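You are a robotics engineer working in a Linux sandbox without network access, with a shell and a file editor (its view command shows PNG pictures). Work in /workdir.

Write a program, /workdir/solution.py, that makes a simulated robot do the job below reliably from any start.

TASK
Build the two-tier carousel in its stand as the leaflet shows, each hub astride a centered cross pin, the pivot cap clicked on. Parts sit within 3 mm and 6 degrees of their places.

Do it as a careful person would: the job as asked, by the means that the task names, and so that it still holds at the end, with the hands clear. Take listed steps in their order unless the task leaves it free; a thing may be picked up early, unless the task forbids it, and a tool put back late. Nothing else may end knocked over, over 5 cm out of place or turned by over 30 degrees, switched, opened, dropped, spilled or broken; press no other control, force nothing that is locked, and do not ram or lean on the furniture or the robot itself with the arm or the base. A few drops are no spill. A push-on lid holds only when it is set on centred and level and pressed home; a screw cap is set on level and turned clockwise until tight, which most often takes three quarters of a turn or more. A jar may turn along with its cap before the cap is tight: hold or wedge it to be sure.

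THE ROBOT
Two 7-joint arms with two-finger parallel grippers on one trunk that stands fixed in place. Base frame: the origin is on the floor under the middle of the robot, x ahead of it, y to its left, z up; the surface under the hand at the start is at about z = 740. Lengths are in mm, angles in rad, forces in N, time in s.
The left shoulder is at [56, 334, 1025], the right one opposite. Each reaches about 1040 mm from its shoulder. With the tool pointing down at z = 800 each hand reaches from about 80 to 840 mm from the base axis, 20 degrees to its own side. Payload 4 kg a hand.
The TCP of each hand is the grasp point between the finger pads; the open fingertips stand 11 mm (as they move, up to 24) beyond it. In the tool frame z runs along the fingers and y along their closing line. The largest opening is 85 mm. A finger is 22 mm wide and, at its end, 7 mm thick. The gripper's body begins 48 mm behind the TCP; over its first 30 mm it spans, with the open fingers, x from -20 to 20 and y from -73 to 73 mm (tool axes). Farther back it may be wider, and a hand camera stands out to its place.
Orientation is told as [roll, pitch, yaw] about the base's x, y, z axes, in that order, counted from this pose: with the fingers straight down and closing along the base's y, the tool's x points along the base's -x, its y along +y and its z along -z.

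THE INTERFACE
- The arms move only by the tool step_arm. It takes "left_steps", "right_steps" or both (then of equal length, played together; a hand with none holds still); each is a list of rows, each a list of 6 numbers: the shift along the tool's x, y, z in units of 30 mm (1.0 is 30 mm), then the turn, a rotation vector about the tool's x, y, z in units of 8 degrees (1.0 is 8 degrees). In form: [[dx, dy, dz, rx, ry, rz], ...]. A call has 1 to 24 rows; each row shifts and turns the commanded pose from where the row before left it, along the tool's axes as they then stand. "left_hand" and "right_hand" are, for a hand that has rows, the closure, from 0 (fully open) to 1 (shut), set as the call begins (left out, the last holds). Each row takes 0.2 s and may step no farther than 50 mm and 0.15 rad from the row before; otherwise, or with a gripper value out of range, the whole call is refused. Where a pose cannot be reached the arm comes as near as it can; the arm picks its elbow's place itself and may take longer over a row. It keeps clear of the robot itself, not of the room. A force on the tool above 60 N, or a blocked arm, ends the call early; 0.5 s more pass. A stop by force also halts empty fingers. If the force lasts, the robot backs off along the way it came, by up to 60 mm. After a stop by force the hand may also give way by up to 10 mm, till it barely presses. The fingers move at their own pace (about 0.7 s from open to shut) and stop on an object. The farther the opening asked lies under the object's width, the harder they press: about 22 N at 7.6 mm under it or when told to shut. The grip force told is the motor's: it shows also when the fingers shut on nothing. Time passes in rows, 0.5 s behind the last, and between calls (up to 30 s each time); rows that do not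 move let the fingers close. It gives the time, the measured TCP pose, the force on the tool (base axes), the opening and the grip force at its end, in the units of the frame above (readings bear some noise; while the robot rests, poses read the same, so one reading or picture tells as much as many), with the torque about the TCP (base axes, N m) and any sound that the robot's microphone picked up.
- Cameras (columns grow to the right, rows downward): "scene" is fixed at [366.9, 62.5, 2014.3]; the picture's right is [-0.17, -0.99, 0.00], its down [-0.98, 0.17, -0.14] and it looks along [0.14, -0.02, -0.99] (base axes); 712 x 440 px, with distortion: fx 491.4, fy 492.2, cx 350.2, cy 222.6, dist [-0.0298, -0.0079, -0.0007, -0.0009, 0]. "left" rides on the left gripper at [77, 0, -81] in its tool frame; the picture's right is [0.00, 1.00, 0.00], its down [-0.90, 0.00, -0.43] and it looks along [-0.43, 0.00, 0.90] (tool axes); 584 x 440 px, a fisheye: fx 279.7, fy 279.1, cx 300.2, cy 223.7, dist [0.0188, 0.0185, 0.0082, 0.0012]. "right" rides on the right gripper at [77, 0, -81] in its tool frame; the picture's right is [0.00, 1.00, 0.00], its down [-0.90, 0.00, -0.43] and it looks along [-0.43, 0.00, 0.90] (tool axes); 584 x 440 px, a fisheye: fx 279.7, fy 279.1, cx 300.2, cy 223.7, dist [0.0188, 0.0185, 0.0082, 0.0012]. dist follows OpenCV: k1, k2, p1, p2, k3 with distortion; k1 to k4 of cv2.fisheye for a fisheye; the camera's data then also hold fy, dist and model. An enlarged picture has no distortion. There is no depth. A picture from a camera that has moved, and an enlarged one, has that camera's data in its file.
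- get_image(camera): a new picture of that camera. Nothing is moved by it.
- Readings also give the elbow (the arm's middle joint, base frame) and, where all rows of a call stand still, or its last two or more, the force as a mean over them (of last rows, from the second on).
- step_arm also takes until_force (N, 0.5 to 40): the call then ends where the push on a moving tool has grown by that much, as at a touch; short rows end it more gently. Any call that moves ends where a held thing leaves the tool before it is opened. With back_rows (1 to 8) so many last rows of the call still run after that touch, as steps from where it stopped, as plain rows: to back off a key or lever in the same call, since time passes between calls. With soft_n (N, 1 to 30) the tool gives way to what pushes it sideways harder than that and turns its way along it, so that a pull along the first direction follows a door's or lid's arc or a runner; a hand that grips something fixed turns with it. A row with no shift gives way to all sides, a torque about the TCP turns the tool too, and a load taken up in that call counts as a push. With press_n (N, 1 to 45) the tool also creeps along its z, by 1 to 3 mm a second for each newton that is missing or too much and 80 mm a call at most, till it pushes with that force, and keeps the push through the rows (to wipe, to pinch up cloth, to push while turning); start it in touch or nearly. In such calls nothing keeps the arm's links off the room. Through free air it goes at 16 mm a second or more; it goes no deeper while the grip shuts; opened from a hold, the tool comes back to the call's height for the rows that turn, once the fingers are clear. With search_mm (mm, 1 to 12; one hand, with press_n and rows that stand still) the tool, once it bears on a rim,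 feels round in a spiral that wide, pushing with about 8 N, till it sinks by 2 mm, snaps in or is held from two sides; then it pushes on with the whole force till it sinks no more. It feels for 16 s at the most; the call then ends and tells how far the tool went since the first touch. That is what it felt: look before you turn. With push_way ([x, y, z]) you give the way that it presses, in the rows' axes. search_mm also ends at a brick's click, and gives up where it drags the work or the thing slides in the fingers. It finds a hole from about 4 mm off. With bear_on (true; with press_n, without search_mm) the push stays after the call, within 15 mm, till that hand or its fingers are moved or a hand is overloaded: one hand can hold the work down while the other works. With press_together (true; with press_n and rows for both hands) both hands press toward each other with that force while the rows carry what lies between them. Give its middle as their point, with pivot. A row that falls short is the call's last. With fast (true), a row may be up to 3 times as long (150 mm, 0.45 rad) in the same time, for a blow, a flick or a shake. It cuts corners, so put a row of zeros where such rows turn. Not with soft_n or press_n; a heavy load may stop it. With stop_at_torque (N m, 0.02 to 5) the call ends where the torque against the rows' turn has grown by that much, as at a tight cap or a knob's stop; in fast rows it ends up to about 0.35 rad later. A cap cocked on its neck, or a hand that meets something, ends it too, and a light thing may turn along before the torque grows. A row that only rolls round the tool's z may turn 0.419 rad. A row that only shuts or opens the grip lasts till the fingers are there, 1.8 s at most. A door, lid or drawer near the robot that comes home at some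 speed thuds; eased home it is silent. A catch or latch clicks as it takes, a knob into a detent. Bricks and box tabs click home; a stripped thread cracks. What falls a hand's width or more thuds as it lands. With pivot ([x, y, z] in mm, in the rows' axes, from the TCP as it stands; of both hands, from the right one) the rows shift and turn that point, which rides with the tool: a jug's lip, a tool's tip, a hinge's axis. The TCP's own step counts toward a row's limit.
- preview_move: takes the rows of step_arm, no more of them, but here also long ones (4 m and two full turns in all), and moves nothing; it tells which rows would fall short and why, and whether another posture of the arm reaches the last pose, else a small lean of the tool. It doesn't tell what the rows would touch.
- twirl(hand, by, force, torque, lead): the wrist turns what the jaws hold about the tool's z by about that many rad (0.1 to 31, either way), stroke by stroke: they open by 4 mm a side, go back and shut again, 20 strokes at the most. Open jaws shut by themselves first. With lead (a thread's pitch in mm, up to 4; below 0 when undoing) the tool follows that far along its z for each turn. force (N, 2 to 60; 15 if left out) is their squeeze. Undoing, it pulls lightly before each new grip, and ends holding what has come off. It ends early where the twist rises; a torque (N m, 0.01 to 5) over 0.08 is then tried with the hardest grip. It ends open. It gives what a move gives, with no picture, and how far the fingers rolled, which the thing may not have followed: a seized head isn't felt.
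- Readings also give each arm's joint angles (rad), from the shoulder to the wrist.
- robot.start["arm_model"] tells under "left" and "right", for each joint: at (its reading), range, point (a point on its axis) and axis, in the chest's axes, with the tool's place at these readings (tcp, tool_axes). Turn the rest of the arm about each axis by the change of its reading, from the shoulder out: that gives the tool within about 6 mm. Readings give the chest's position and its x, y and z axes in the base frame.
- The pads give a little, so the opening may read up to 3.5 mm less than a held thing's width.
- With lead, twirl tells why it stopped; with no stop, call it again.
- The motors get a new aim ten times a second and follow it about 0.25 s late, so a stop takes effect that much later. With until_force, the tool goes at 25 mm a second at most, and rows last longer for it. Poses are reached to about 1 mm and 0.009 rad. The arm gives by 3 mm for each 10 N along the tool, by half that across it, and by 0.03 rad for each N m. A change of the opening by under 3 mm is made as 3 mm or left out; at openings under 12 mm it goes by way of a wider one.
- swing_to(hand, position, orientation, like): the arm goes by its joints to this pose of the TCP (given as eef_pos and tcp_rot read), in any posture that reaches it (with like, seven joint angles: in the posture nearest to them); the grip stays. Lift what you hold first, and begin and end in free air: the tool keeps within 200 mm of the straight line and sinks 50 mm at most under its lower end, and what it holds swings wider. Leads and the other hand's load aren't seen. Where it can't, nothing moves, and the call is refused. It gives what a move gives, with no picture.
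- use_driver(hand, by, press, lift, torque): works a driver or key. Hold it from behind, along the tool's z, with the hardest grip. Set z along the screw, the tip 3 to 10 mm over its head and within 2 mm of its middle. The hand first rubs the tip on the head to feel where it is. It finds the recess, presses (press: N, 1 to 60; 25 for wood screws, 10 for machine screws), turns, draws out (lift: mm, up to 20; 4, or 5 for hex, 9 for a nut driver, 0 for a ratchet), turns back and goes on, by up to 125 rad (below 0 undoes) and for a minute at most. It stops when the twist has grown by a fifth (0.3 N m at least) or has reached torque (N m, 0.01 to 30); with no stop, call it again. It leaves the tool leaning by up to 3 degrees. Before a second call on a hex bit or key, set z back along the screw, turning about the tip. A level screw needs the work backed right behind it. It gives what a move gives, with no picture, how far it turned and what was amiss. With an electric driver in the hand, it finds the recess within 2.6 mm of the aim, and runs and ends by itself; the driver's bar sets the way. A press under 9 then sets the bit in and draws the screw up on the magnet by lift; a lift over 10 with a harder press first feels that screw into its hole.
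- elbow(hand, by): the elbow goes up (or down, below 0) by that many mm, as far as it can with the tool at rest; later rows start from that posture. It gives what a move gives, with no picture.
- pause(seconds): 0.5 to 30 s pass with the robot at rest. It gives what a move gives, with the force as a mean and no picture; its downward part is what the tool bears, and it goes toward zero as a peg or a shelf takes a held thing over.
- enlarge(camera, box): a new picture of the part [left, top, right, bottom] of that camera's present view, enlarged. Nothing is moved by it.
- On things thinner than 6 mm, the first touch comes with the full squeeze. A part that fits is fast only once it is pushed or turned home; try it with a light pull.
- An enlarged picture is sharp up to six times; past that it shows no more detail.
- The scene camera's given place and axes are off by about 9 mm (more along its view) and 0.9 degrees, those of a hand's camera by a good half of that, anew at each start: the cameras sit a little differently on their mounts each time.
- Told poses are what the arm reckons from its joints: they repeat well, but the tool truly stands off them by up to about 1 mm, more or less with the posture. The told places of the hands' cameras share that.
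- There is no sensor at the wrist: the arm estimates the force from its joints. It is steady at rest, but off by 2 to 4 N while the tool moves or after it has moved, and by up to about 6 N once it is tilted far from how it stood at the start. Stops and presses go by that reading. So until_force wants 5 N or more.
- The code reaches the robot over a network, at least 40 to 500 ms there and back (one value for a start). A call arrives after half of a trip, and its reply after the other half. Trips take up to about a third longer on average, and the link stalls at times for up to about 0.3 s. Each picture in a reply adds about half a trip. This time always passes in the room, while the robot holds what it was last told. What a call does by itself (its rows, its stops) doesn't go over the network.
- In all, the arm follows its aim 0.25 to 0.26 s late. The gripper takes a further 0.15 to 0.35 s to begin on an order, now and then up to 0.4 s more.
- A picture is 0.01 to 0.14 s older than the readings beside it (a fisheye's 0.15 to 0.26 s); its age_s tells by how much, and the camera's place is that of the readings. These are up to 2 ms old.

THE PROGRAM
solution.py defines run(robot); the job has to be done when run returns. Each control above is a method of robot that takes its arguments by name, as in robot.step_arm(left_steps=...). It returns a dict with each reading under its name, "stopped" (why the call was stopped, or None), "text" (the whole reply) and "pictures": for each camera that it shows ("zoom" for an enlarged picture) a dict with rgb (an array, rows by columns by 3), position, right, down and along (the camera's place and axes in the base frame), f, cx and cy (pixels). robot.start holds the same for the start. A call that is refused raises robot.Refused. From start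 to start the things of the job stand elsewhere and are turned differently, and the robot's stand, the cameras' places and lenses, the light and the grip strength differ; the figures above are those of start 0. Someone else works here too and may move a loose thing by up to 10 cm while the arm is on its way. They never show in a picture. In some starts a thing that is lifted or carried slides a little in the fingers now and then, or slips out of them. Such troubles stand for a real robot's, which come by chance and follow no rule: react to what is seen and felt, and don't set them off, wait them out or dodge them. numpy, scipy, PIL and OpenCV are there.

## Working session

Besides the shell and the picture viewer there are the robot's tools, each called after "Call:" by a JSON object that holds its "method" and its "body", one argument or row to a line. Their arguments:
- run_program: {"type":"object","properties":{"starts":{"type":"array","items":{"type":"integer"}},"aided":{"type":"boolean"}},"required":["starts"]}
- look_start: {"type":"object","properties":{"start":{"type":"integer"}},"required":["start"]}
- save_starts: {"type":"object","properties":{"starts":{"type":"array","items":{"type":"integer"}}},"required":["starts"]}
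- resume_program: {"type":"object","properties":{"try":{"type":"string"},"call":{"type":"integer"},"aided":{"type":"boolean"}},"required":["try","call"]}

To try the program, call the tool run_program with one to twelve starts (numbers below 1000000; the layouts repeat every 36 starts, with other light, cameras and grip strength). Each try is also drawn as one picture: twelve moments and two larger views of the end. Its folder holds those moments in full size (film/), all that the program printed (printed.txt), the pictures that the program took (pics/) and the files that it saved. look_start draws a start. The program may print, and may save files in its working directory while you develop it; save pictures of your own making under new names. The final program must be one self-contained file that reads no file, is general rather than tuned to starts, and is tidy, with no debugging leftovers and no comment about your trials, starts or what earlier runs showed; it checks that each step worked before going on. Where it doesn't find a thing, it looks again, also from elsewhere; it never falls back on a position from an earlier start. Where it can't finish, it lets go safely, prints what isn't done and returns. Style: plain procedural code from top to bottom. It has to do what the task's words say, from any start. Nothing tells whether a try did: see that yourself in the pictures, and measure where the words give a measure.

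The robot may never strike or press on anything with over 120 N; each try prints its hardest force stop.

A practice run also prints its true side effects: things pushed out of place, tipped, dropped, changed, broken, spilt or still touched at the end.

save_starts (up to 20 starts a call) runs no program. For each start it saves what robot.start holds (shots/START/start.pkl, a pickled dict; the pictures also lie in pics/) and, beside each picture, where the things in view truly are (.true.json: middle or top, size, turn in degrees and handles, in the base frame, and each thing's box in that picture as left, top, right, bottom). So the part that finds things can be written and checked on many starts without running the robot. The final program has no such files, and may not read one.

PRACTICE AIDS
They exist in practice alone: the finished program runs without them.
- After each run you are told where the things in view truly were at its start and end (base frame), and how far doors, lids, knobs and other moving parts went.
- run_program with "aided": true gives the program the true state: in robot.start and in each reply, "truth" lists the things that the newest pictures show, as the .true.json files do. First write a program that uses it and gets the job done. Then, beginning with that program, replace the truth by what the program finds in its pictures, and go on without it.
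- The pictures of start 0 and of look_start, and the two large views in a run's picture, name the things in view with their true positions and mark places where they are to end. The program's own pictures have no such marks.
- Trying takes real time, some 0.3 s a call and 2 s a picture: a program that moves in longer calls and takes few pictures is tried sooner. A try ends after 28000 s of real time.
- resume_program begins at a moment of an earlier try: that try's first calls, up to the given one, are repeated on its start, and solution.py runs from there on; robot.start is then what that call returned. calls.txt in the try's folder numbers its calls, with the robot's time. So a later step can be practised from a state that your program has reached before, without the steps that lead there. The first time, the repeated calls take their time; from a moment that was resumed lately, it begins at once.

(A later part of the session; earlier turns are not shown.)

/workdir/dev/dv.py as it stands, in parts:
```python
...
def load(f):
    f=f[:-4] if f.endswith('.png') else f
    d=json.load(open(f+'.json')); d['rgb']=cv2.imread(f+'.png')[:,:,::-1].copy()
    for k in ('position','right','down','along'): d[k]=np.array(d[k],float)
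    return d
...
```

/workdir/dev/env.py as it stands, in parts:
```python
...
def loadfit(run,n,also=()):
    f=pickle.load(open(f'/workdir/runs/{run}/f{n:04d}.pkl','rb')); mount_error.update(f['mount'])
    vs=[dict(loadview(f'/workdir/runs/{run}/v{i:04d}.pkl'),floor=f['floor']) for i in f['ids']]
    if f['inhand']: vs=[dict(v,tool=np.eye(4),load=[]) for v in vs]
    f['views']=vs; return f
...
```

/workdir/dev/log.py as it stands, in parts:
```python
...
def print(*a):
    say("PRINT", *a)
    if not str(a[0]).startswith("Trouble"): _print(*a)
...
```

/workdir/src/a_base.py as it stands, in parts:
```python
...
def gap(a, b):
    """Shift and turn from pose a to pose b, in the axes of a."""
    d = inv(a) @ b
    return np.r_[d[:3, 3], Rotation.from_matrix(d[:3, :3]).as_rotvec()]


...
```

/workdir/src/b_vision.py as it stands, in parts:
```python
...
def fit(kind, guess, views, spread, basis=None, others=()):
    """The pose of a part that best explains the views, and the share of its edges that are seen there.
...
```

View /workdir/dev/m.png

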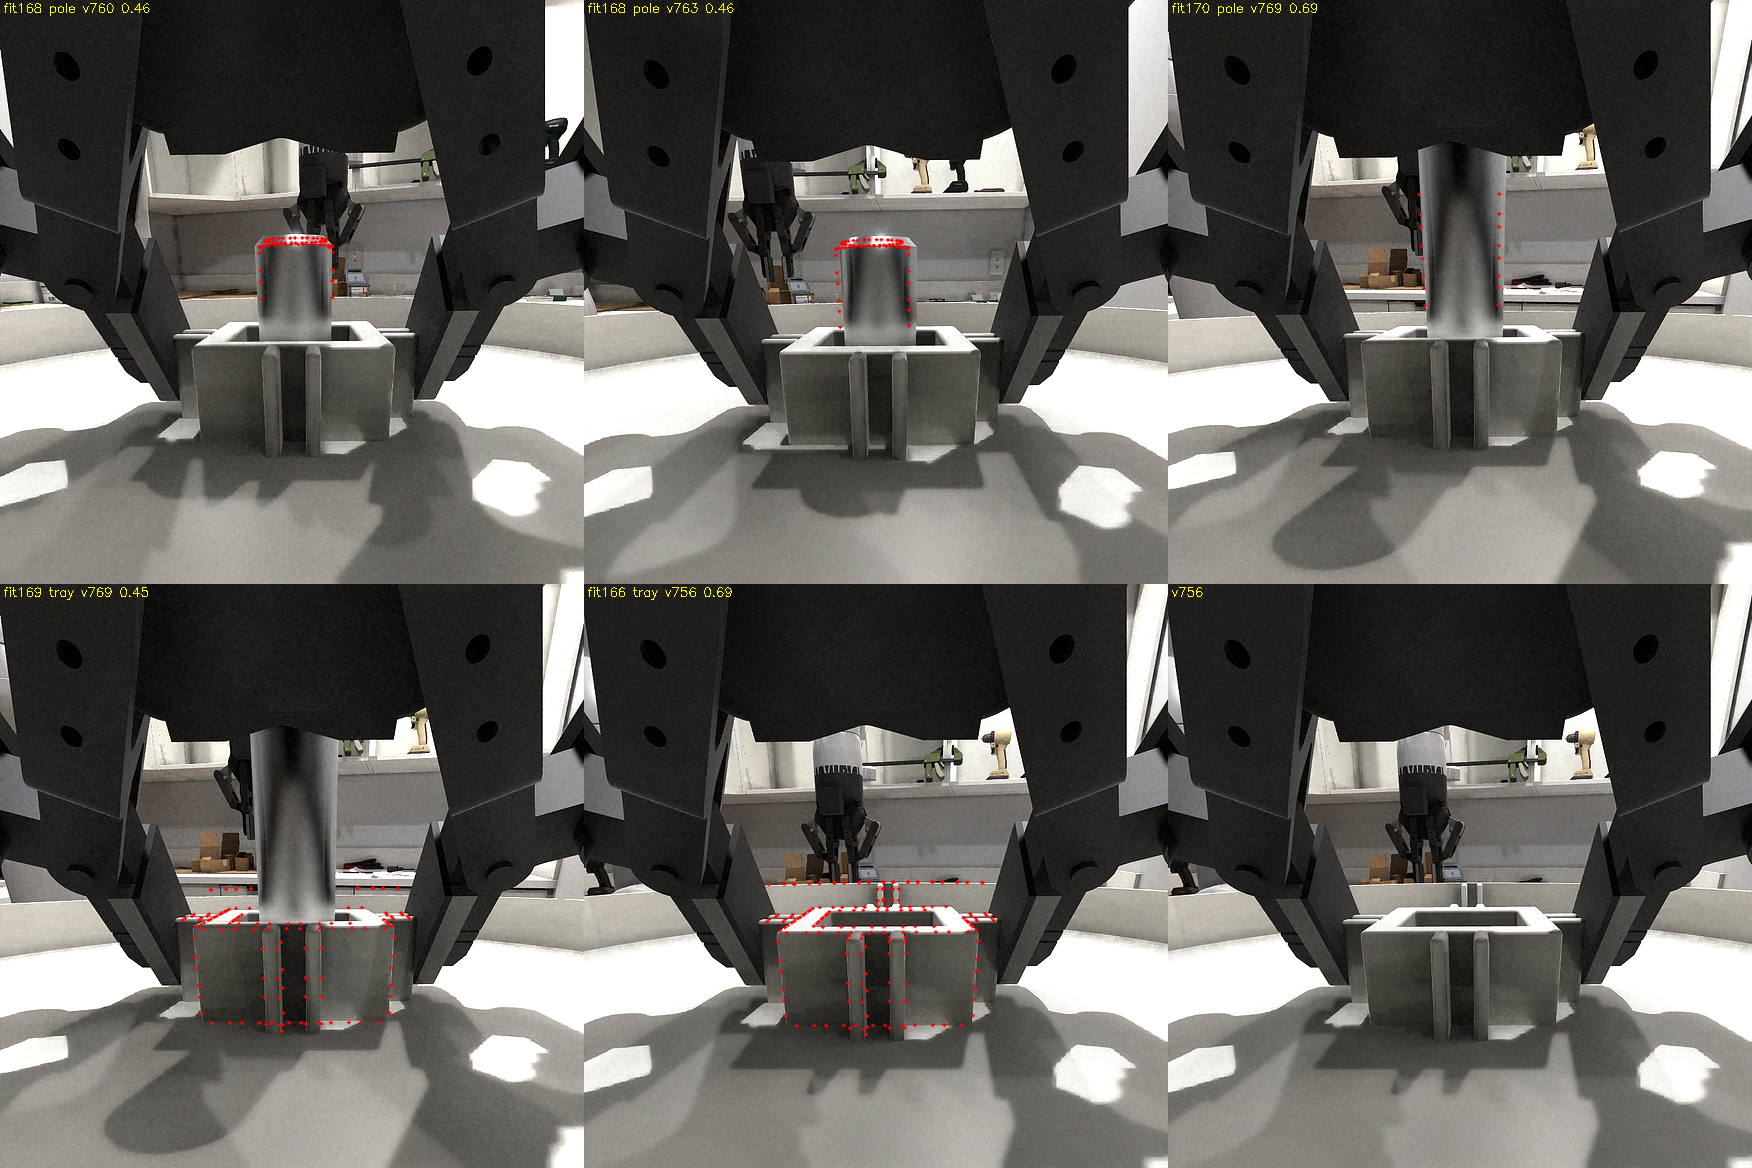

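```bash
cd /workdir; cat > dev/t_jump.py <<'E'
exec(open('/workdir/dev/env.py').read())
import sys
runs=sorted(glob.glob('/workdir/runs/'+sys.argv[1]))
tot={}
for run in runs:
    run=run.split('/')[-1]; cur=''; fn=''
    for l in open(f'/workdir/runs/{run}/log.txt'):
        if l.startswith('====='): cur=l[6:].strip()
        if l.startswith('>>'): fn=l.split()[1]
        m=re.match(r'\s+fit(\d+) (\w+)( INHAND)? v',l)
        if not m: continue
        f=pickle.load(open(f'/workdir/runs/{run}/f{int(m[1]):04d}.pkl','rb'))
        key=(f['kind'],f['inhand'],cur.split()[0],len(f['ids']))
        tot.setdefault(key,[]).append(f['support'])
        b=f['guess'] if f['basis'] is None else f['basis']
        d=gap(b,f['pose']@inv(f['guess'])@b)/np.array(f['spread'])
        if norm(d)>float(sys.argv[2]) and f['support']>0.3:
            f=loadfit(run,int(m[1])); p,s=fit(f['kind'],f['guess'],f['views'],f['spread'],f['basis'],f['others'])
            if norm(gap(p,f['pose'])[:3])+50*norm(gap(p,f['pose'])[3:])>0.3:
                print(run[-7:],m[1],cur,fn,f['kind'],'IH' if f['inhand'] else '',len(f['ids']),f"near {s:.2f} far {f['support']:.2f}",np.round(gap(b,f['pose']@inv(f['guess'])@b)*[1,1,1,57.3,57.3,57.3],1),flush=True)
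if len(sys.argv)>3:
    for k,v in sorted(tot.items()): print(k,len(v),np.round(np.percentile(v,[0,2,10,50,90]),2))
E
(OMP_NUM_THREADS=1 python3 dev/t_jump.py '025_*' 2.2 > /tmp/a.txt &  OMP_NUM_THREADS=1 python3 dev/t_jump.py '026_*' 2.2 x > /tmp/c.txt; wait); cat /tmp/a.txt /tmp/c.txt
```

```text
start36 4 pole feed pole IH 1 near 0.52 far 0.61 [ 1.4 -0.3  0.6  0.4  2.2 -2.4]
start36 9 pole enter socket  1 near 0.52 far 0.59 [ 0.2 -1.8 -0.6  0.  -0.1 -0.1]
start36 22 pin 1 misfit pin  2 near 0.66 far 0.68 [-0.  -1.  -0.2 -2.4 -0.2 -0. ]
start36 42 hub 1 misfit hub  2 near 0.23 far 0.59 [-0.1  0.5 -6.9  0.2 -0.2 -0.6]
start36 68 partition 1 misfit partition  2 near 0.21 far 0.49 [  0.2   0.1 -21.    0.3  -0.6   0.1]
start36 70 partition 1 misfit partition  2 near 0.20 far 0.31 [ -0.3   0.1 -10.3   0.9  -3.6   0.3]
start36 71 partition 1 misfit partition  2 near 0.23 far 0.37 [ 1.4 -0.9 -4.5  0.6  4.7 -1.1]
start36 83 partition 2 misfit partition  2 near 0.16 far 0.34 [ -1.    1.9 -13.5  -1.3  -0.9   0.1]
start36 85 partition 2 misfit partition  2 near 0.19 far 0.30 [ 0.  -1.6 -3.5  1.1 -1.7  1.4]
start36 98 partition 3 misfit partition  2 near 0.17 far 0.43 [  1.4   0.3 -20.   -0.2   1.5   0.1]
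start36 101 partition 3 misfit partition  2 near 0.30 far 0.42 [ 0.6  1.2 -4.6 -0.8  2.5  1.5]
start36 112 partition 4 misfit partition  2 near 0.41 far 0.49 [-0.7 -0.  -0.1  0.1 -0.8 -0.2]
start36 113 partition 4 misfit partition  2 near 0.17 far 0.33 [ -0.2  -0.1 -10.1  -4.1  -2.1  -0.4]
start36 116 partition 4 misfit partition  2 near 0.24 far 0.42 [ 1.7 -1.5 -4.6  1.   3.9 -1.3]
start36 158 hub 2 misfit hub  2 near 0.23 far 0.62 [ 0.7  0.1 -6.8 -0.6 -0.4 -0. ]
start36 184 partition 5 misfit partition  2 near 0.17 far 0.40 [  1.3   1.7 -11.5  -0.8   2.1  -0.2]
start36 187 partition 5 misfit partition  2 near 0.20 far 0.35 [ 0.4 -1.2 -5.6  0.8  2.4 -2.3]
start36 199 partition 6 misfit partition  2 near 0.31 far 0.40 [  0.2   1.6 -12.3  -1.1  -0.7   0.1]
start36 201 partition 6 misfit partition  2 near 0.20 far 0.31 [-0.9 -0.  -8.9  0.6 -3.4 -0.9]
start36 202 partition 6 misfit partition  2 near 0.21 far 0.43 [ 0.5  0.7 -6.8 -0.5  5.9  0.9]
start36 205 partition 7 hover partition  1 near 0.46 far 0.57 [-0.4 -0.7 -0.4  0.  -0.1 -0.3]
start36 216 partition 7 misfit partition  2 near 0.20 far 0.39 [ -0.2  -0.3 -10.7   0.4  -6.3   0. ]
start36 217 partition 7 misfit partition  2 near 0.26 far 0.33 [-0.7  0.4 -4.5  0.7  0.2  2. ]
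start36 229 partition 8 misfit partition  2 near 0.20 far 0.44 [ -1.7  -0.1 -21.    0.3  -2.9   0.3]
start36 231 partition 8 misfit partition  2 near 0.18 far 0.30 [-0.4  1.3 -3.2 -0.1 -1.5 -1.6]
start36 232 partition 8 misfit partition  2 near 0.14 far 0.38 [ -0.8  -1.6 -16.8   0.7   2.3   1.9]
start38 11 pole misfit pole  2 near 0.41 far 0.57 [ 0.  -0.3 -7.6 -0.3  0.1  0. ]
start38 42 hub 1 misfit hub  2 near 0.21 far 0.65 [-0.1  0.4 -6.6 -0.5  0.2  0.3]
start38 71 partition 1 misfit partition  2 near 0.21 far 0.34 [ 1.   1.4 -5.9  0.1  6.   1.7]
start38 83 partition 2 misfit partition  2 near 0.16 far 0.55 [ -0.9   0.  -22.5   0.2   0.2  -0. ]
start38 84 partition 2 misfit partition  2 near 0.48 far 0.56 [-1.   0.1 -0.4  0.2  0.4 -0. ]
start38 86 partition 2 misfit partition  2 near 0.22 far 0.34 [-0.6 -2.  -2.9  0.7  0.9 -2.6]
start38 98 partition 3 misfit partition  2 near 0.19 far 0.51 [ -0.3   0.3 -22.6  -0.1   0.4   0.1]
start38 111 partition 4 misfit tray  2 near 0.40 far 0.50 [-0.1 -0.6  0.   2.1 -0.   0. ]
start38 113 partition 4 misfit partition  2 near 0.17 far 0.50 [  0.8   0.  -22.6   0.    0.4  -0.5]
start38 159 hub 2 misfit hub  2 near 0.20 far 0.61 [ 0.1 -0.  -6.7 -0.4 -0.3  0.2]
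start38 184 partition 5 misfit partition  2 near 0.46 far 0.54 [ 0.8  0.8 -0.8 -1.7  0.8  0.1]
start38 185 partition 5 misfit partition  2 near 0.26 far 0.33 [ 0.1 -2.7 -2.7 -1.   0.7  0.1]
start38 187 partition 5 misfit partition  2 near 0.25 far 0.35 [ 0.9  1.4 -4.3 -1.9  1.3 -1.7]
start38 188 partition 5 misfit partition  2 near 0.18 far 0.41 [ 1.6 -0.6 -6.  -1.   7.4 -0.8]
start38 200 partition 6 misfit partition  2 near 0.21 far 0.53 [  0.2   0.3 -21.7  -0.2  -0.    0.1]
start38 215 partition 7 misfit partition  2 near 0.21 far 0.41 [  1.3   0.1 -22.7  -0.2   4.8   0. ]
start38 217 partition 7 misfit partition  2 near 0.25 far 0.39 [  1.7   0.8 -16.2  -0.1  -1.1   1.3]
start38 218 partition 7 misfit partition  2 near 0.26 far 0.33 [-0.2  1.6 -2.9 -0.8  0.7  1.4]
start38 224 partition 8 enter partition IH 1 near 0.62 far 0.72 [-0.  -0.1 -0.   0.5  0.  -0.4]
start38 230 partition 8 misfit partition  2 near 0.25 far 0.59 [ -0.9  -0.  -22.3   0.3  -0.2  -0. ]
start38 233 partition 8 misfit partition  2 near 0.21 far 0.37 [ 0.5  1.1 -4.7 -0.5  4.5  1.2]
start41 16 pin 1 feed pole  2 near 0.45 far 0.54 [-0.7  0.5 -1.   0.1 -0.  -0. ]
start41 42 hub 1 misfit hub  2 near 0.22 far 0.67 [ 0.4  0.  -6.8  0.8 -0.1 -0.2]
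start41 65 partition 1 enter tray  1 near 0.32 far 0.42 [ 0.7 -0.2  0.2 -1.1 -0.2 -0.1]
start41 68 partition 1 misfit partition  2 near 0.20 far 0.49 [  0.2   0.  -21.2   0.4  -0.4  -0.1]
start41 83 partition 2 misfit partition  2 near 0.19 far 0.51 [  1.2   0.  -21.3  -0.6  -0.5  -0. ]
start41 85 partition 2 misfit partition  2 near 0.16 far 0.31 [ -0.2  -0.5 -11.1   0.4  -4.9   0.5]
start41 86 partition 2 misfit partition  2 near 0.18 far 0.31 [ 0.  -1.4 -4.5  0.6  1.4 -1.6]
start41 98 partition 3 misfit partition  2 near 0.22 far 0.51 [ -0.1   0.2 -22.1  -0.5  -0.8   0.3]
start41 100 partition 3 misfit partition  2 near 0.20 far 0.33 [-1.6 -0.8 -7.2  0.4 -3.1  1.1]
start41 113 partition 4 misfit partition  2 near 0.18 far 0.39 [ -0.5  -1.6 -10.8   0.9  -0.3   0.1]
start41 116 partition 4 misfit partition  2 near 0.27 far 0.45 [ 1.5 -0.8 -5.   0.4  4.3 -1. ]
start41 160 hub 2 misfit hub  2 near 0.21 far 0.69 [ 0.4  0.3 -6.8  0.1 -0.1 -0.2]
start41 186 partition 5 misfit partition  2 near 0.21 far 0.35 [  1.2  -1.5 -12.    1.2   0.1  -0.1]
start41 188 partition 5 misfit partition  2 near 0.13 far 0.39 [-1.1 -0.1 -8.3 -0.3 -6.6  0.5]
start41 201 partition 6 misfit partition  2 near 0.15 far 0.50 [  1.1   0.2 -23.3  -0.3   1.   -0.1]
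start41 202 partition 6 misfit partition  2 near 0.38 far 0.50 [ 0.6  0.2 -1.1 -0.3 -0.   0.1]
start41 216 partition 7 misfit partition  2 near 0.17 far 0.54 [  0.3   0.3 -20.5  -0.6  -0.2  -0. ]
start41 218 partition 7 misfit partition  2 near 0.19 far 0.40 [-1.3 -0.3 -8.4  0.3 -5.2  0.7]
start41 222 partition 8 hover partition  1 near 0.56 far 0.68 [ 0.9 -0.1  0.7 -0.   0.1 -0.1]
start41 230 partition 8 misfit partition  2 near 0.43 far 0.53 [-1.   0.1 -0.6 -0.7 -0.3  0.3]
start41 231 partition 8 misfit partition  2 near 0.14 far 0.44 [  1.3   0.1 -21.1  -0.4   3.2  -0.2]
start41 233 partition 8 misfit partition  2 near 0.19 far 0.42 [ -0.6  -0.3 -11.6   0.4  -5.8   0.1]
start41 257 cap misfit cap  2 near 0.17 far 0.33 [ 0.1 -0.   5.7 -0.2  0.2  0. ]
start43 33 hub 1 enter pole  1 near 0.72 far 0.81 [ 0.3  0.6 -0.  -0.1 -0.1  0. ]
start43 42 hub 1 misfit hub  2 near 0.21 far 0.64 [-0.2  0.7 -7.   0.  -0.  -1.3]
start43 56 tray 1 misfit tray  2 near 0.17 far 0.56 [ -0.    0.7 -19.4   0.4  -0.2   0. ]
start43 68 partition 1 misfit partition  2 near 0.21 far 0.34 [ 0.5  4.1 -6.2  1.1 -0.1 -0. ]
start43 71 partition 1 misfit partition  2 near 0.30 far 0.37 [-0.9  0.5 -5.2  2.   1.1 -0.2]
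start43 75 partition 2 feed partition IH 1 near 0.49 far 0.61 [-0.   0.4 -0.  -0.5 -0.   0.1]
start43 83 partition 2 misfit partition  2 near 0.20 far 0.51 [ -0.3  -0.2 -21.9   0.4  -0.   -0. ]
start43 85 partition 2 misfit partition  2 near 0.18 far 0.35 [ 0.   1.4 -5.3 -0.9 -3.8 -1.9]
start43 86 partition 2 misfit partition  2 near 0.22 far 0.38 [  0.3   0.1 -12.1  -0.5   6.1   0.2]
start43 98 partition 3 misfit partition  2 near 0.14 far 0.38 [ -0.9  -1.3 -14.5   0.5  -0.1   0. ]
start43 104 partition 4 hover partition  1 near 0.50 far 0.58 [-0.9 -0.1 -1.6  0.1 -0.1 -0. ]
start43 113 partition 4 misfit partition  2 near 0.19 far 0.56 [ -1.   -0.2 -22.4   0.1   0.4  -0.1]
start43 114 partition 4 misfit partition  2 near 0.40 far 0.55 [-1.  -0.2 -0.3  0.1  0.1 -0.1]
start43 115 partition 4 misfit partition  2 near 0.19 far 0.51 [-1.8 -0.9 -5.7  0.4 -3.3  1.2]
start43 116 partition 4 misfit partition  2 near 0.30 far 0.39 [-0.3 -0.8 -5.2  0.5  0.6 -1.6]
start43 148 hub 2 enter hub IH 1 near 0.54 far 0.61 [ 0.9  0.1 -0.8  0.3  0.8 -0. ]
start43 158 hub 2 misfit hub  2 near 0.18 far 0.61 [-0.2 -0.  -6.9 -0.7 -0.2  0.4]
start43 184 partition 5 misfit partition  2 near 0.21 far 0.56 [ -0.9   0.  -21.    0.4  -0.6   0. ]
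start43 187 partition 5 misfit partition  2 near 0.22 far 0.33 [ 1.5 -0.3 -5.9  0.   2.5 -0.4]
start43 195 partition 6 enter partition IH 1 near 0.48 far 0.65 [ 0.  -0.5  0.  -0.8 -0.   0.6]
start43 199 partition 6 misfit partition  2 near 0.24 far 0.39 [ 2.5  3.8 -7.4  1.9  4.   0.6]
start43 201 partition 6 misfit partition  2 near 0.25 far 0.39 [-0.4  1.3 -6.4 -1.1 -1.  -1.9]
start43 202 partition 6 misfit partition  2 near 0.23 far 0.39 [-0.2  0.5 -9.8 -0.2  3.4  0.3]
start43 204 partition 7 hover partition  1 near 0.48 far 0.59 [-0.6  0.3 -1.1 -0.1 -0.1  0.1]
start43 206 partition 7 feed partition IH 1 near 0.44 far 0.56 [ 0.  -0.   0.  -0.5 -0.  -0.2]
start43 213 partition 7 misfit partition  2 near 0.47 far 0.55 [ 0.7  1.4 -1.7 -0.   0.2 -0.3]
start43 216 partition 7 misfit partition  2 near 0.30 far 0.40 [ 0.5 -0.5 -6.6  0.4 -0.3  1.8]
start43 217 partition 7 misfit partition  2 near 0.24 far 0.42 [ 0.5 -0.3 -8.8  0.5  1.1 -1.1]
start43 228 partition 8 misfit partition  2 near 0.49 far 0.64 [ 1.3  0.2 -1.  -0.1 -0.1  0.3]
start43 229 partition 8 misfit partition  2 near 0.21 far 0.40 [ -0.7  -1.4 -11.8   0.8   0.2   0.1]
start43 230 partition 8 misfit partition  2 near 0.48 far 0.62 [ 1.3  0.1 -0.5 -0.   0.   0.2]
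start43 239 collar 2 enter pole  1 near 0.50 far 0.71 [-0.1  0.8 -0.  -0.2 -0.  -0. ]
start43 255 cap misfit cap  2 near 0.13 far 0.58 [  0.   -0.2 -12.4  -0.4   0.4  -0. ]
start46 33 hub 1 enter pole  1 near 0.43 far 0.51 [-0.3 -1.8 -0.   0.4 -0.   0. ]
start46 35 hub 1 enter pole  1 near 0.44 far 0.56 [ 0.4  0.8 -0.1  0.  -0.2  0. ]
start46 42 hub 1 misfit hub  2 near 0.21 far 0.63 [-0.3 -0.  -6.9  1.4 -0.1 -0.3]
start46 68 partition 1 misfit partition  2 near 0.27 far 0.36 [ 0.2  2.1 -8.2 -1.   0.3 -0.2]
start46 70 partition 1 misfit partition  2 near 0.28 far 0.41 [-0.6  1.2 -4.1 -0.5 -3.4 -1.2]
start46 74 partition 2 hover partition  1 near 0.49 far 0.58 [ 0.4 -0.4  0.2 -0.   0.   0.5]
start46 83 partition 2 misfit partition  2 near 0.20 far 0.53 [ -0.8   0.1 -20.6  -0.   -0.8  -0.1]
start46 84 partition 2 misfit partition  2 near 0.45 far 0.54 [-0.8  0.1  1.6 -0.  -0.7 -0.2]
start46 85 partition 2 misfit partition  2 near 0.30 far 0.49 [-1.2  0.8 -5.1 -0.3 -3.5 -1.2]
start46 86 partition 2 misfit partition  2 near 0.32 far 0.40 [-0.8 -0.1 -7.  -0.1  2.5 -0.5]
start46 97 partition 3 misfit partition  2 near 0.45 far 0.55 [ 0.6 -0.1 -1.9  0.1  0.7  0.2]
start46 98 partition 3 misfit partition  2 near 0.19 far 0.40 [  0.5   1.6 -11.1  -0.7   0.8   0.1]
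start46 100 partition 3 misfit partition  2 near 0.20 far 0.48 [-1.6  1.  -5.3 -0.4 -3.6 -0.9]
start46 103 partition 4 hover partition  1 near 0.50 far 0.69 [ 0.9  0.1  0.5 -0.1  0.2  0.2]
start46 105 partition 4 feed partition IH 1 near 0.39 far 0.53 [ 0.  -0.4  0.  -0.4 -0.   0.7]
start46 112 partition 4 misfit partition  2 near 0.42 far 0.56 [ 1.7  0.3 -1.8  0.2  0.3 -0.2]
start46 113 partition 4 misfit partition  2 near 0.14 far 0.56 [  1.1  -0.2 -22.2   0.2   0.5  -0.2]
start46 114 partition 4 misfit partition  2 near 0.47 far 0.57 [ 1.3 -0.1 -0.3  0.1  0.4 -0.2]
start46 116 partition 4 misfit partition  2 near 0.24 far 0.34 [ 1.5  0.4 -8.  -0.2  5.4  0.5]
start46 123 collar 1 enter pole  1 near 0.68 far 0.86 [ 0.4 -0.8 -0.   0.2  0.1  0. ]
start46 158 hub 2 misfit hub  2 near 0.22 far 0.63 [ 0.  -0.3 -7.3  0.4 -0.3 -0.2]
start46 175 partition 5 hover partition  1 near 0.51 far 0.65 [-0.7  0.2 -0.7  0.  -0.1 -0.1]
start46 184 partition 5 misfit partition  2 near 0.20 far 0.41 [ -0.4   1.1 -15.1  -0.8   2.1  -0.3]
start46 186 partition 5 misfit partition  2 near 0.23 far 0.41 [-0.8  0.9 -5.4 -0.6 -2.7 -1.2]
start46 187 partition 5 misfit partition  2 near 0.22 far 0.40 [ -0.3   0.3 -10.   -0.5   3.4   0.5]
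start46 191 partition 6 feed partition IH 1 near 0.21 far 0.37 [-0.  -0.3  0.   0.5  0.   0.5]
start46 195 partition 6 enter partition IH 1 near 0.21 far 0.34 [-0.  -0.2  0.   0.  -0.  -0.8]
start46 196 partition 6 enter tray  1 near 0.35 far 0.42 [ 0.8 -0.6  0.   0.6 -0.  -0.4]
start46 198 partition 6 misfit partition  2 near 0.39 far 0.53 [ 1.3  0.  -6.   0.1  1.6  0.3]
start46 199 partition 6 misfit partition  2 near 0.24 far 0.35 [ 0.2  1.7 -8.1 -1.1  0.2 -0.2]
start46 202 partition 6 misfit partition  2 near 0.25 far 0.35 [ 0.3  0.1 -6.2 -0.1  1.9 -0.3]
start46 204 partition 7 hover partition  1 near 0.49 far 0.66 [ 0.5  0.6  1.1 -0.   0.  -0.1]
start46 213 partition 7 misfit partition  2 near 0.38 far 0.54 [ 1.1  0.4 -2.9  0.2  0.2 -0.2]
start46 214 partition 7 misfit partition  2 near 0.22 far 0.55 [  0.8  -0.  -23.3   0.1   0.3  -0.2]
start46 216 partition 7 misfit partition  2 near 0.32 far 0.42 [ 0.1  0.9 -5.6 -0.6 -0.4 -1.8]
start46 217 partition 7 misfit partition  2 near 0.23 far 0.38 [ -0.5  -0.5 -10.9   0.5   1.8  -1. ]
start46 225 partition 8 enter partition IH 1 near 0.45 far 0.59 [-0.  -0.3  0.  -0.   0.   0.5]
start46 229 partition 8 misfit partition  2 near 0.21 far 0.38 [  1.3   1.6 -10.1  -0.9   0.5   0.1]
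start46 231 partition 8 misfit partition  2 near 0.22 far 0.49 [-1.2  0.7 -6.1 -0.5 -3.  -1.1]
start46 232 partition 8 misfit partition  2 near 0.28 far 0.35 [ 0.2  0.8 -5.1 -0.5  0.7  1.4]
start48 5 pole feed socket  2 near 0.55 far 0.65 [ 0.  -1.1 -1.3 -0.9  0.1  0.3]
start48 21 pin 1 misfit pole  2 near 0.50 far 0.60 [ 0.5  0.1  0.7  0.5  0.3 -0.2]
start48 25 pin 1 misfit pole  2 near 0.53 far 0.63 [-1.6 -0.  -0.9 -0.  -0.1 -0. ]
start48 35 hub 1 enter pole  1 near 0.53 far 0.65 [ 0.6  0.   0.  -0.  -0.4 -0. ]
start48 42 hub 1 misfit hub  2 near 0.22 far 0.65 [ 0.3  0.2 -6.7 -0.1 -0.1  0. ]
start48 68 partition 1 misfit partition  2 near 0.15 far 0.52 [  0.3   0.4 -21.5  -0.6   0.4  -0.2]
start48 71 partition 1 misfit partition  2 near 0.16 far 0.41 [ -1.9  -2.1 -18.9  -0.7  -2.4   3.7]
start48 83 partition 2 misfit partition  2 near 0.25 far 0.57 [  0.1   0.4 -22.3  -0.2   0.4   0.1]
start48 85 partition 2 misfit partition  2 near 0.19 far 0.38 [ -0.3   0.3 -10.2  -0.4  -6.3   0.7]
start48 98 partition 3 misfit partition  2 near 0.14 far 0.37 [  0.6  -3.7 -13.5  -3.1   1.8   0.1]
start48 100 partition 3 misfit partition  2 near 0.29 far 0.39 [-1.1  1.  -8.6 -0.6 -2.5 -1.1]
start48 103 partition 4 hover partition  1 near 0.47 far 0.60 [-0.6  0.2 -0.8  0.  -0.  -0.5]
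start48 104 partition 4 hover partition  1 near 0.49 far 0.61 [ 0.5 -0.2  0.7  0.   0.1  0.5]
start48 113 partition 4 misfit partition  2 near 0.22 far 0.33 [  0.1   1.3 -10.8  -0.7  -0.1   0.2]
start48 115 partition 4 misfit partition  2 near 0.24 far 0.34 [-0.8  0.6 -7.1 -0.7  0.  -0.8]
start48 144 pin 2 misfit pin  2 near 0.59 far 0.63 [ 0.  -0.4  2.1 -2.2 -0.8 -0. ]
start48 164 hub 2 misfit hub  2 near 0.22 far 0.61 [-0.3  0.5 -6.9  0.2 -0.1  0. ]
< truncated lines 161-314 >
...misfit partition  2 near 0.21 far 0.37 [-1.2 -2.5 -1.  -2.5 -2.   0.1]
start42 103 partition 3 misfit partition  2 near 0.38 far 0.46 [-0.2 -0.2 -1.3 -0.8 -1.1  0.5]
start42 105 partition 3 misfit partition  2 near 0.25 far 0.38 [ 0.5  0.4 -6.7 -0.7  2.1  1.1]
start42 108 partition 4 hover partition  1 near 0.44 far 0.51 [ 1.  -0.3  1.  -0.1  0.  -0.1]
start42 116 partition 4 misfit partition  2 near 0.44 far 0.53 [-1.6 -0.1 -1.8 -0.1 -1.1 -0.1]
start42 117 partition 4 misfit partition  2 near 0.23 far 0.42 [  0.6   1.6 -10.7  -1.   -0.3   0.2]
start42 118 partition 4 misfit partition  2 near 0.45 far 0.53 [-1.5  0.1 -0.2  0.  -1.3  0.2]
start42 120 partition 4 misfit partition  2 near 0.30 far 0.46 [-0.2  1.1 -3.7 -0.6  1.   1.7]
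start42 142 pin 2 misfit pin  2 near 0.52 far 0.56 [-0.  -0.9  0.4 -2.2 -0.6 -0. ]
start42 162 hub 2 misfit hub  2 near 0.22 far 0.66 [ 0.  -0.  -6.8  0.1 -0.2 -0.2]
start42 188 partition 5 misfit partition  2 near 0.22 far 0.35 [  2.3  -0.2 -10.6  -3.7   2.   -0. ]
start42 191 partition 5 misfit partition  2 near 0.22 far 0.44 [ 0.6  0.4 -5.6 -0.2  6.1  0.8]
start42 203 partition 6 misfit partition  2 near 0.26 far 0.37 [ -0.2  -2.  -11.    1.1  -0.   -0. ]
start42 206 partition 6 misfit partition  2 near 0.19 far 0.43 [ 1.3 -0.7 -5.  -0.2  5.  -1. ]
start42 218 partition 7 misfit partition  2 near 0.21 far 0.39 [ -0.7   1.3 -11.2  -0.7  -0.4   0.2]
start42 220 partition 7 misfit partition  2 near 0.26 far 0.35 [-0.1  0.8 -4.3 -0.5 -0.2 -1.1]
start42 221 partition 7 misfit partition  2 near 0.24 far 0.41 [ 1.1  0.7 -4.9 -0.3  5.4  1. ]
start42 229 partition 8 enter partition IH 1 near 0.25 far 0.32 [ 0.   0.6  0.  -0.1 -0.  -0.1]
start42 233 partition 8 misfit partition  2 near 0.28 far 0.40 [  1.    1.4 -11.9  -0.7  -2.2   0.1]
start42 235 partition 8 misfit partition  2 near 0.16 far 0.31 [-0.4  0.  -8.1 -0.6 -2.6  0. ]
start42 236 partition 8 misfit partition  2 near 0.25 far 0.42 [ 0.9  0.8 -5.1 -0.5  5.6  0.8]
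start44 4 pole feed pole IH 1 near 0.55 far 0.62 [ 1.1 -0.  -0.8  0.1  0.2 -4.8]
start44 17 pole enter socket  2 near 0.60 far 0.71 [-0.3  0.4 -1.4  0.9  0.1 -0. ]
start44 33 pole hover pole  2 near 0.34 far 0.47 [-0.1  1.1 -1.4 -2.6 15.2 -0.2]
start44 39 pole hover pole  2 near 0.36 far 0.53 [-0.1  1.  -1.3 -2.7 11.4 -0.3]
start44 43 pole hover pole  2 near 0.40 far 0.50 [-0.3  0.8 -1.  -2.5 -9.  -0.5]
start44 47 pole feed pole IH 1 near 0.44 far 0.61 [ 0.4  0.3 -0.1  0.1  3.  -2. ]
start44 97 hub 1 misfit hub  2 near 0.23 far 0.61 [-0.2  0.1 -6.9 -0.4 -0.   0.2]
start44 123 partition 1 misfit partition  2 near 0.22 far 0.51 [  0.   -0.1 -22.7  -0.1  -0.5  -0.4]
start44 126 partition 1 misfit partition  2 near 0.15 far 0.38 [ 1.  -0.5 -8.8  0.5  5.1 -1.1]
start44 138 partition 2 misfit partition  2 near 0.17 far 0.53 [  0.1   0.2 -23.3   0.5   0.4  -0.3]
start44 153 partition 3 misfit partition  2 near 0.10 far 0.55 [  0.4  -0.1 -22.5   0.1   0.3  -0. ]
start44 168 partition 4 witness partition  1 near 0.11 far 0.55 [ 2.3 -0.  -5.9 -0.  -6.9 -0. ]
start44 177 partition 4 misfit partition  2 near 0.24 far 0.57 [ -0.6  -0.2 -21.9   0.1  -0.1  -0. ]
start44 180 partition 4 misfit partition  2 near 0.15 far 0.34 [ 1.2  0.4 -8.3 -0.4  4.2  0.8]
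start44 211 hub 2 hover hub  2 near 0.18 far 0.62 [29.7  5.5 -0.4 -0.1 -0.2 -0.3]
start44 227 hub 2 misfit hub  2 near 0.20 far 0.69 [ 0.5  0.2 -7.1  0.1 -0.2  0.1]
start44 257 partition 5 misfit partition  2 near 0.31 far 0.43 [  0.2   0.3 -21.5   0.2   1.6   0. ]
start44 259 partition 5 misfit partition  2 near 0.20 far 0.37 [-1.1  1.5 -5.5 -0.3 -6.1 -1.2]
start44 260 partition 5 misfit partition  2 near 0.12 far 0.39 [  0.3   0.3 -12.4   0.2   5.7  -0.3]
start44 272 partition 6 misfit partition  2 near 0.30 far 0.37 [  0.1  -0.5 -12.3   4.1   0.1   0.1]
start44 274 partition 6 misfit partition  2 near 0.23 far 0.49 [-0.6  1.  -5.4 -0.5 -5.4 -1.3]
start44 275 partition 6 misfit partition  2 near 0.26 far 0.36 [-0.7  1.  -5.6 -0.8 -1.1  1.8]
start44 282 partition 7 enter tray  1 near 0.41 far 0.50 [ 0.1 -1.3  0.2  0.1 -0.   0.3]
start44 284 partition 7 enter tray  1 near 0.38 far 0.48 [ 0.3 -1.2  0.6 -0.   0.2  0.2]
start44 286 partition 7 misfit partition  2 near 0.38 far 0.48 [-1.5  0.2 -0.3  0.1 -0.8  0.4]
start44 287 partition 7 misfit partition  2 near 0.27 far 0.39 [ -0.4  -0.2 -13.4   3.4   0.4   0.3]
start44 289 partition 7 misfit partition  2 near 0.20 far 0.37 [-1.1  0.3 -9.6 -0.1 -6.2 -0.6]
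start44 299 partition 8 enter tray  1 near 0.51 far 0.60 [-0.1  0.2  0.7  0.4 -0.4 -0.2]
start44 302 partition 8 misfit partition  2 near 0.23 far 0.36 [ -1.2  -1.7 -12.3   1.1  -0.4   0.2]
start44 304 partition 8 misfit partition  2 near 0.21 far 0.34 [-0.  -1.3 -3.8  0.6 -1.3  2.1]
start44 305 partition 8 misfit partition  2 near 0.12 far 0.31 [ 1.8  1.  -6.3 -0.4  5.   1.6]
start44 328 cap misfit cap  2 near 0.24 far 0.60 [ -0.5  -0.1 -12.3   0.2   0.5  -0. ]
start45 42 hub 1 misfit hub  2 near 0.21 far 0.62 [-0.   0.1 -6.5  0.2  0.1  0.6]
start45 68 partition 1 misfit partition  2 near 0.19 far 0.52 [  0.    0.2 -21.8  -0.5   0.1  -0.5]
start45 83 partition 2 misfit partition  2 near 0.20 far 0.49 [  0.3   0.1 -22.   -0.3  -0.1  -0.2]
start45 86 partition 2 misfit partition  2 near 0.17 far 0.37 [ 0.6 -1.3 -4.8  0.7  3.6 -1.4]
start45 95 partition 3 enter tray  1 near 0.37 far 0.43 [ 0.4 -0.2 -0.7  0.3 -0.4  0.7]
start45 98 partition 3 misfit partition  2 near 0.18 far 0.50 [ -0.   -0.3 -21.7   0.3   0.1   0.1]
start45 100 partition 3 misfit partition  2 near 0.21 far 0.32 [-0.5 -1.6 -4.6  0.9 -4.2  1.7]
start45 101 partition 3 misfit partition  2 near 0.20 far 0.34 [-1.   0.1 -9.6 -0.4 -0.2  1.5]
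start45 113 partition 4 misfit partition  2 near 0.18 far 0.52 [  0.4   0.2 -22.4  -0.1  -0.1   0.1]
start45 115 partition 4 misfit partition  2 near 0.27 far 0.38 [-0.2  1.5 -5.1 -0.8 -4.6 -1.7]
start45 158 hub 2 misfit hub  2 near 0.21 far 0.60 [ 0.5 -0.  -6.9 -0.8 -0.3 -0.2]
start45 193 partition 5 enter tray  1 near 0.37 far 0.57 [ 0.1  0.4 -0.4 -0.2  0.5  0.2]
start45 195 partition 5 misfit partition  2 near 0.51 far 0.58 [ 0.7  0.7 -0.9 -0.4  0.7  0. ]
start45 196 partition 5 misfit partition  2 near 0.18 far 0.31 [  0.1   2.1 -10.8  -1.7   0.9  -0.3]
start45 199 partition 5 misfit partition  2 near 0.16 far 0.32 [ 0.2  0.7 -6.8 -0.8  3.1  2. ]
start45 209 partition 6 misfit tray  2 near 0.39 far 0.48 [-0.5  0.   0.2 -0.  -1.7 -0. ]
start45 211 partition 6 misfit partition  2 near 0.22 far 0.50 [  0.5   0.2 -22.4  -0.2  -0.    0.2]
start45 221 partition 7 enter tray  1 near 0.37 far 0.46 [-0.3 -0.6  0.8 -0.3 -0.   0.5]
start45 226 partition 7 misfit partition  2 near 0.31 far 0.47 [ -0.6  -0.2 -19.9   0.3   1.2  -0.1]
start45 228 partition 7 misfit partition  2 near 0.21 far 0.42 [-1.6  0.6 -4.6  0.4 -6.5 -0.9]
start45 241 partition 8 misfit partition  2 near 0.23 far 0.38 [ -0.1   1.8 -12.8  -1.4   0.   -0. ]
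start45 243 partition 8 misfit partition  2 near 0.23 far 0.34 [ 0.1  1.3 -2.5 -0.1 -1.4 -1.7]
start45 267 cap misfit cap  2 near 0.26 far 0.63 [  0.2  -0.1 -12.2  -0.1  -0.6  -0. ]
start47 22 pin 1 misfit pin  2 near 0.67 far 0.71 [-0.  -0.6 -0.7 -2.5  0.1 -0. ]
start47 42 hub 1 misfit hub  2 near 0.22 far 0.64 [-0.4  0.1 -6.7  0.6 -0.1 -0. ]
start47 70 partition 1 misfit partition  2 near 0.24 far 0.37 [ 0.3  1.  -6.8  1.2 -1.3 -1.3]
start47 71 partition 1 misfit partition  2 near 0.24 far 0.32 [  0.1   0.5 -10.7   0.5   2.1   0.4]
start47 83 partition 2 misfit partition  2 near 0.27 far 0.52 [ -0.6  -0.1 -21.6   0.7   0.1   0. ]
start47 85 partition 2 misfit partition  2 near 0.21 far 0.32 [-0.4  1.9 -2.9 -0.9 -0.4 -2. ]
start47 86 partition 2 misfit partition  2 near 0.16 far 0.37 [  0.9   0.2 -10.   -0.5   5.   -0.4]
start47 98 partition 3 misfit partition  2 near 0.15 far 0.53 [  0.6  -0.1 -23.1   0.3  -1.1  -0.1]
start47 100 partition 3 misfit partition  2 near 0.18 far 0.33 [-0.4  1.5 -4.4 -0.8 -3.2 -1.4]
start47 101 partition 3 misfit partition  2 near 0.19 far 0.38 [  0.9   0.2 -12.5  -0.2   5.1   0.2]
start47 113 partition 4 misfit partition  2 near 0.24 far 0.43 [ -0.2  -0.3 -10.3   4.2   0.4   0.1]
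start47 115 partition 4 misfit partition  2 near 0.29 far 0.44 [-1.8 -0.8 -5.8  0.3 -5.6  0.9]
start47 158 hub 2 misfit hub  2 near 0.24 far 0.60 [-0.1  0.2 -6.6 -0.2 -0.4 -0.2]
start47 175 partition 5 hover partition  1 near 0.64 far 0.81 [1.2 0.2 0.8 0.  0.2 0. ]
start47 184 partition 5 misfit partition  2 near 0.26 far 0.55 [ -1.1  -0.4 -20.5   0.6   0.4  -0.1]
start47 186 partition 5 misfit partition  2 near 0.25 far 0.39 [-1.6  0.2 -6.   0.7 -7.6 -0.6]
start47 187 partition 5 misfit partition  2 near 0.26 far 0.42 [-2.4  0.5 -6.5 -0.5 -0.   1.6]
start47 199 partition 6 misfit partition  2 near 0.27 far 0.56 [ -0.9  -0.2 -20.9   0.3  -0.2   0.1]
start47 201 partition 6 misfit partition  2 near 0.24 far 0.33 [-0.1  1.3 -2.7 -0.6 -0.7 -1.3]
start47 202 partition 6 misfit partition  2 near 0.17 far 0.38 [ 0.9  0.1 -8.8  0.3  6.4  0.4]
start47 216 partition 7 misfit partition  2 near 0.25 far 0.36 [-0.6  0.7 -4.5 -0.3 -3.5 -1. ]
start47 217 partition 7 misfit partition  2 near 0.20 far 0.37 [ 0.8  0.2 -9.2 -0.7  5.3  0.5]
start47 219 partition 8 hover partition  1 near 0.67 far 0.82 [ 0.9 -0.1  0.6  0.   0.1 -0.1]
start47 232 partition 8 misfit partition  2 near 0.44 far 0.56 [ 1.4 -0.5 -0.5  0.2 -0.5  0.2]
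start47 233 partition 8 misfit partition  2 near 0.20 far 0.55 [  0.2  -0.3 -21.7   0.2  -0.6  -0.1]
start47 235 partition 8 misfit partition  2 near 0.24 far 0.38 [-0.7  1.  -4.1 -0.7 -3.5 -1.3]
start47 236 partition 8 misfit partition  2 near 0.29 far 0.36 [-1.9 -0.9 -6.5  0.4 -2.1 -2.3]
start47 259 cap misfit cap  2 near 0.26 far 0.57 [  0.4  -0.4 -12.1  -0.2  -0.6   0. ]
start49 8 pole enter pole IH 1 near 0.61 far 0.71 [ 1.6 -0.  -0.7 -0.  -0.2  1.1]
start49 16 pin 1 feed pole  2 near 0.33 far 0.62 [-1.4  1.1 -0.6  0.4 -0.1 -0.7]
start49 26 pin 1 misfit pin  2 near 0.42 far 0.59 [ 0.4 -1.2 -2.5 -1.6  0.4 -0. ]
start49 37 hub 1 enter pole  1 near 0.58 far 0.71 [ 0.  -0.8 -0.   0.2 -0.   0. ]
start49 63 partition 1 hover partition  1 near 0.51 far 0.66 [ 0.6 -0.4  0.9  0.1  0.   0.1]
start49 72 partition 1 misfit partition  2 near 0.20 far 0.39 [ -0.4   1.4 -12.2  -0.8   0.8   0. ]
start49 75 partition 1 misfit partition  2 near 0.30 far 0.43 [ 1.7 -1.1 -4.7  0.8  4.2 -1.3]
start49 87 partition 2 misfit partition  2 near 0.22 far 0.57 [ -0.2  -0.3 -22.5   0.2   0.3  -0.4]
start49 89 partition 2 misfit partition  2 near 0.24 far 0.40 [-1.2 -0.1 -9.1 -0.  -5.7 -1.1]
start49 96 partition 3 enter partition IH 1 near 0.35 far 0.46 [ 0.  -0.7  0.  -0.2 -0.  -0. ]
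start49 98 partition 3 enter partition IH 1 near 0.52 far 0.63 [ 0.   0.8  0.   0.2 -0.  -0. ]
start49 102 partition 3 misfit partition  2 near 0.21 far 0.38 [ -0.8  -3.9 -10.7  -1.9  -1.   -0.1]
start49 104 partition 3 misfit partition  2 near 0.20 far 0.31 [ 0.6 -0.7 -7.  -1.8 -0.6 -0.5]
start49 105 partition 3 misfit partition  2 near 0.30 far 0.42 [ 1.5 -2.6 -4.2 -1.3  2.1 -1.8]
start49 113 partition 4 enter partition IH 1 near 0.18 far 0.32 [-0.   0.9 -0.  -0.1 -0.   0.3]
start49 117 partition 4 misfit partition  2 near 0.28 far 0.54 [  0.7   0.1 -21.3  -0.4  -1.    0.3]
start49 119 partition 4 misfit partition  2 near 0.14 far 0.35 [-1.2 -0.3 -9.3 -0.  -6.2  0.7]
start49 120 partition 4 misfit partition  2 near 0.27 far 0.38 [ 0.1  0.8 -4.8 -0.6  2.8  1.2]
start49 127 collar 1 enter pole  1 near 0.66 far 0.84 [ 0.2 -0.9 -0.   0.2  0.1  0. ]
start49 153 hub 2 enter pole  1 near 0.54 far 0.63 [ 0.2 -0.7 -0.   0.2 -0.   0. ]
start49 162 hub 2 misfit hub  2 near 0.22 far 0.57 [-0.1  0.1 -6.6 -0.1  0.   0.2]
start49 188 partition 5 misfit partition  2 near 0.23 far 0.56 [  1.   -0.  -20.9  -0.3  -1.    0.3]
start49 190 partition 5 misfit partition  2 near 0.19 far 0.40 [-1.   0.1 -9.1 -0.4 -4.6 -0.6]
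start49 191 partition 5 misfit partition  2 near 0.24 far 0.33 [-0.2  0.7 -4.3 -0.2  1.   1.8]
start49 203 partition 6 misfit partition  2 near 0.30 far 0.54 [  1.3  -0.2 -20.7  -0.4  -0.3   0.1]
start49 205 partition 6 misfit partition  2 near 0.27 far 0.38 [-0.3 -2.5  0.1  0.8  1.8  2.9]
start49 206 partition 6 misfit partition  2 near 0.21 far 0.44 [ 1.5 -0.7 -7.  -0.4  7.8 -0.7]
start49 215 partition 7 enter tray  1 near 0.35 far 0.42 [ 0.4 -1.  -0.2  0.1  0.6  0.5]
start49 218 partition 7 misfit partition  2 near 0.17 far 0.60 [ -0.4  -0.1 -21.7   0.4  -0.9  -0.2]
start49 220 partition 7 misfit partition  2 near 0.27 far 0.45 [-0.5 -0.8 -5.4  0.7 -4.2  1. ]
start49 221 partition 7 misfit partition  2 near 0.29 far 0.38 [-0.7  1.2 -4.9 -0.8 -0.7  1.3]
start49 233 partition 8 misfit partition  2 near 0.26 far 0.44 [  0.2   1.7 -11.2  -0.9  -0.9   0.1]
start49 235 partition 8 misfit partition  2 near 0.21 far 0.33 [-1.1  0.5 -7.9  0.2 -3.4 -0.4]
start49 236 partition 8 misfit partition  2 near 0.24 far 0.49 [-0.1  0.2 -8.8  0.1  8.3 -0. ]
('cap', False, 'cap', 1) 16 [0.52 0.52 0.55 0.58 0.62]
('cap', False, 'cap', 2) 24 [0.26 0.27 0.3  0.58 0.65]
('cap', True, 'cap', 1) 24 [0.51 0.52 0.53 0.57 0.62]
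('collar', False, 'collar', 1) 32 [0.61 0.67 0.71 0.75 0.77]
('collar', False, 'collar', 2) 32 [0.56 0.57 0.59 0.67 0.73]
('collar', True, 'collar', 1) 48 [0.58 0.6  0.64 0.68 0.74]
('hub', False, 'hub', 1) 34 [0.55 0.55 0.59 0.63 0.68]
('hub', False, 'hub', 2) 51 [0.54 0.56 0.57 0.61 0.67]
('hub', True, 'hub', 1) 80 [0.48 0.5  0.53 0.63 0.7 ]
('partition', False, 'partition', 1) 131 [0.46 0.5  0.54 0.62 0.77]
('partition', False, 'partition', 2) 389 [0.12 0.24 0.3  0.49 0.59]
('partition', True, 'partition', 1) 223 [0.21 0.25 0.3  0.47 0.64]
('pin', False, 'pin', 1) 33 [0.35 0.5  0.61 0.66 0.71]
('pin', False, 'pin', 2) 51 [0.36 0.41 0.48 0.59 0.64]
('pin', True, 'pin', 1) 71 [0.33 0.48 0.51 0.62 0.68]
('pole', False, 'cap', 1) 16 [0. 0. 0. 0. 0.]
('pole', False, 'cap', 2) 16 [0.   0.   0.   0.17 0.41]
('pole', False, 'collar', 1) 32 [0.28 0.34 0.38 0.54 0.85]
('pole', False, 'collar', 2) 32 [0.31 0.34 0.36 0.48 0.63]
('pole', False, 'hub', 1) 64 [0.36 0.37 0.44 0.57 0.71]
('pole', False, 'hub', 2) 32 [0.4  0.42 0.44 0.5  0.62]
('pole', False, 'pin', 1) 53 [0.   0.   0.31 0.54 0.66]
('pole', False, 'pin', 2) 53 [0.39 0.44 0.46 0.57 0.67]
('pole', False, 'pole', 1) 18 [0.42 0.43 0.46 0.52 0.58]
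('pole', False, 'pole', 2) 30 [0.29 0.3  0.37 0.49 0.59]
('pole', False, 'tray', 1) 60 [0.39 0.44 0.47 0.68 0.77]
('pole', False, 'tray', 2) 61 [0.42 0.43 0.44 0.52 0.6 ]
('pole', True, 'pole', 1) 44 [0.5  0.5  0.55 0.62 0.69]
('socket', False, 'pole', 1) 26 [0.49 0.5  0.53 0.59 0.72]
('socket', False, 'pole', 2) 25 [0.48 0.5  0.54 0.62 0.68]
('tray', False, 'partition', 1) 144 [0.29 0.31 0.38 0.47 0.53]
('tray', False, 'partition', 2) 144 [0.37 0.4  0.44 0.48 0.53]
('tray', False, 'tray', 1) 36 [0.49 0.49 0.51 0.58 0.66]
('tray', False, 'tray', 2) 50 [0.14 0.15 0.16 0.51 0.57]
('tray', True, 'tray', 1) 140 [0.42 0.45 0.49 0.58 0.64]
```

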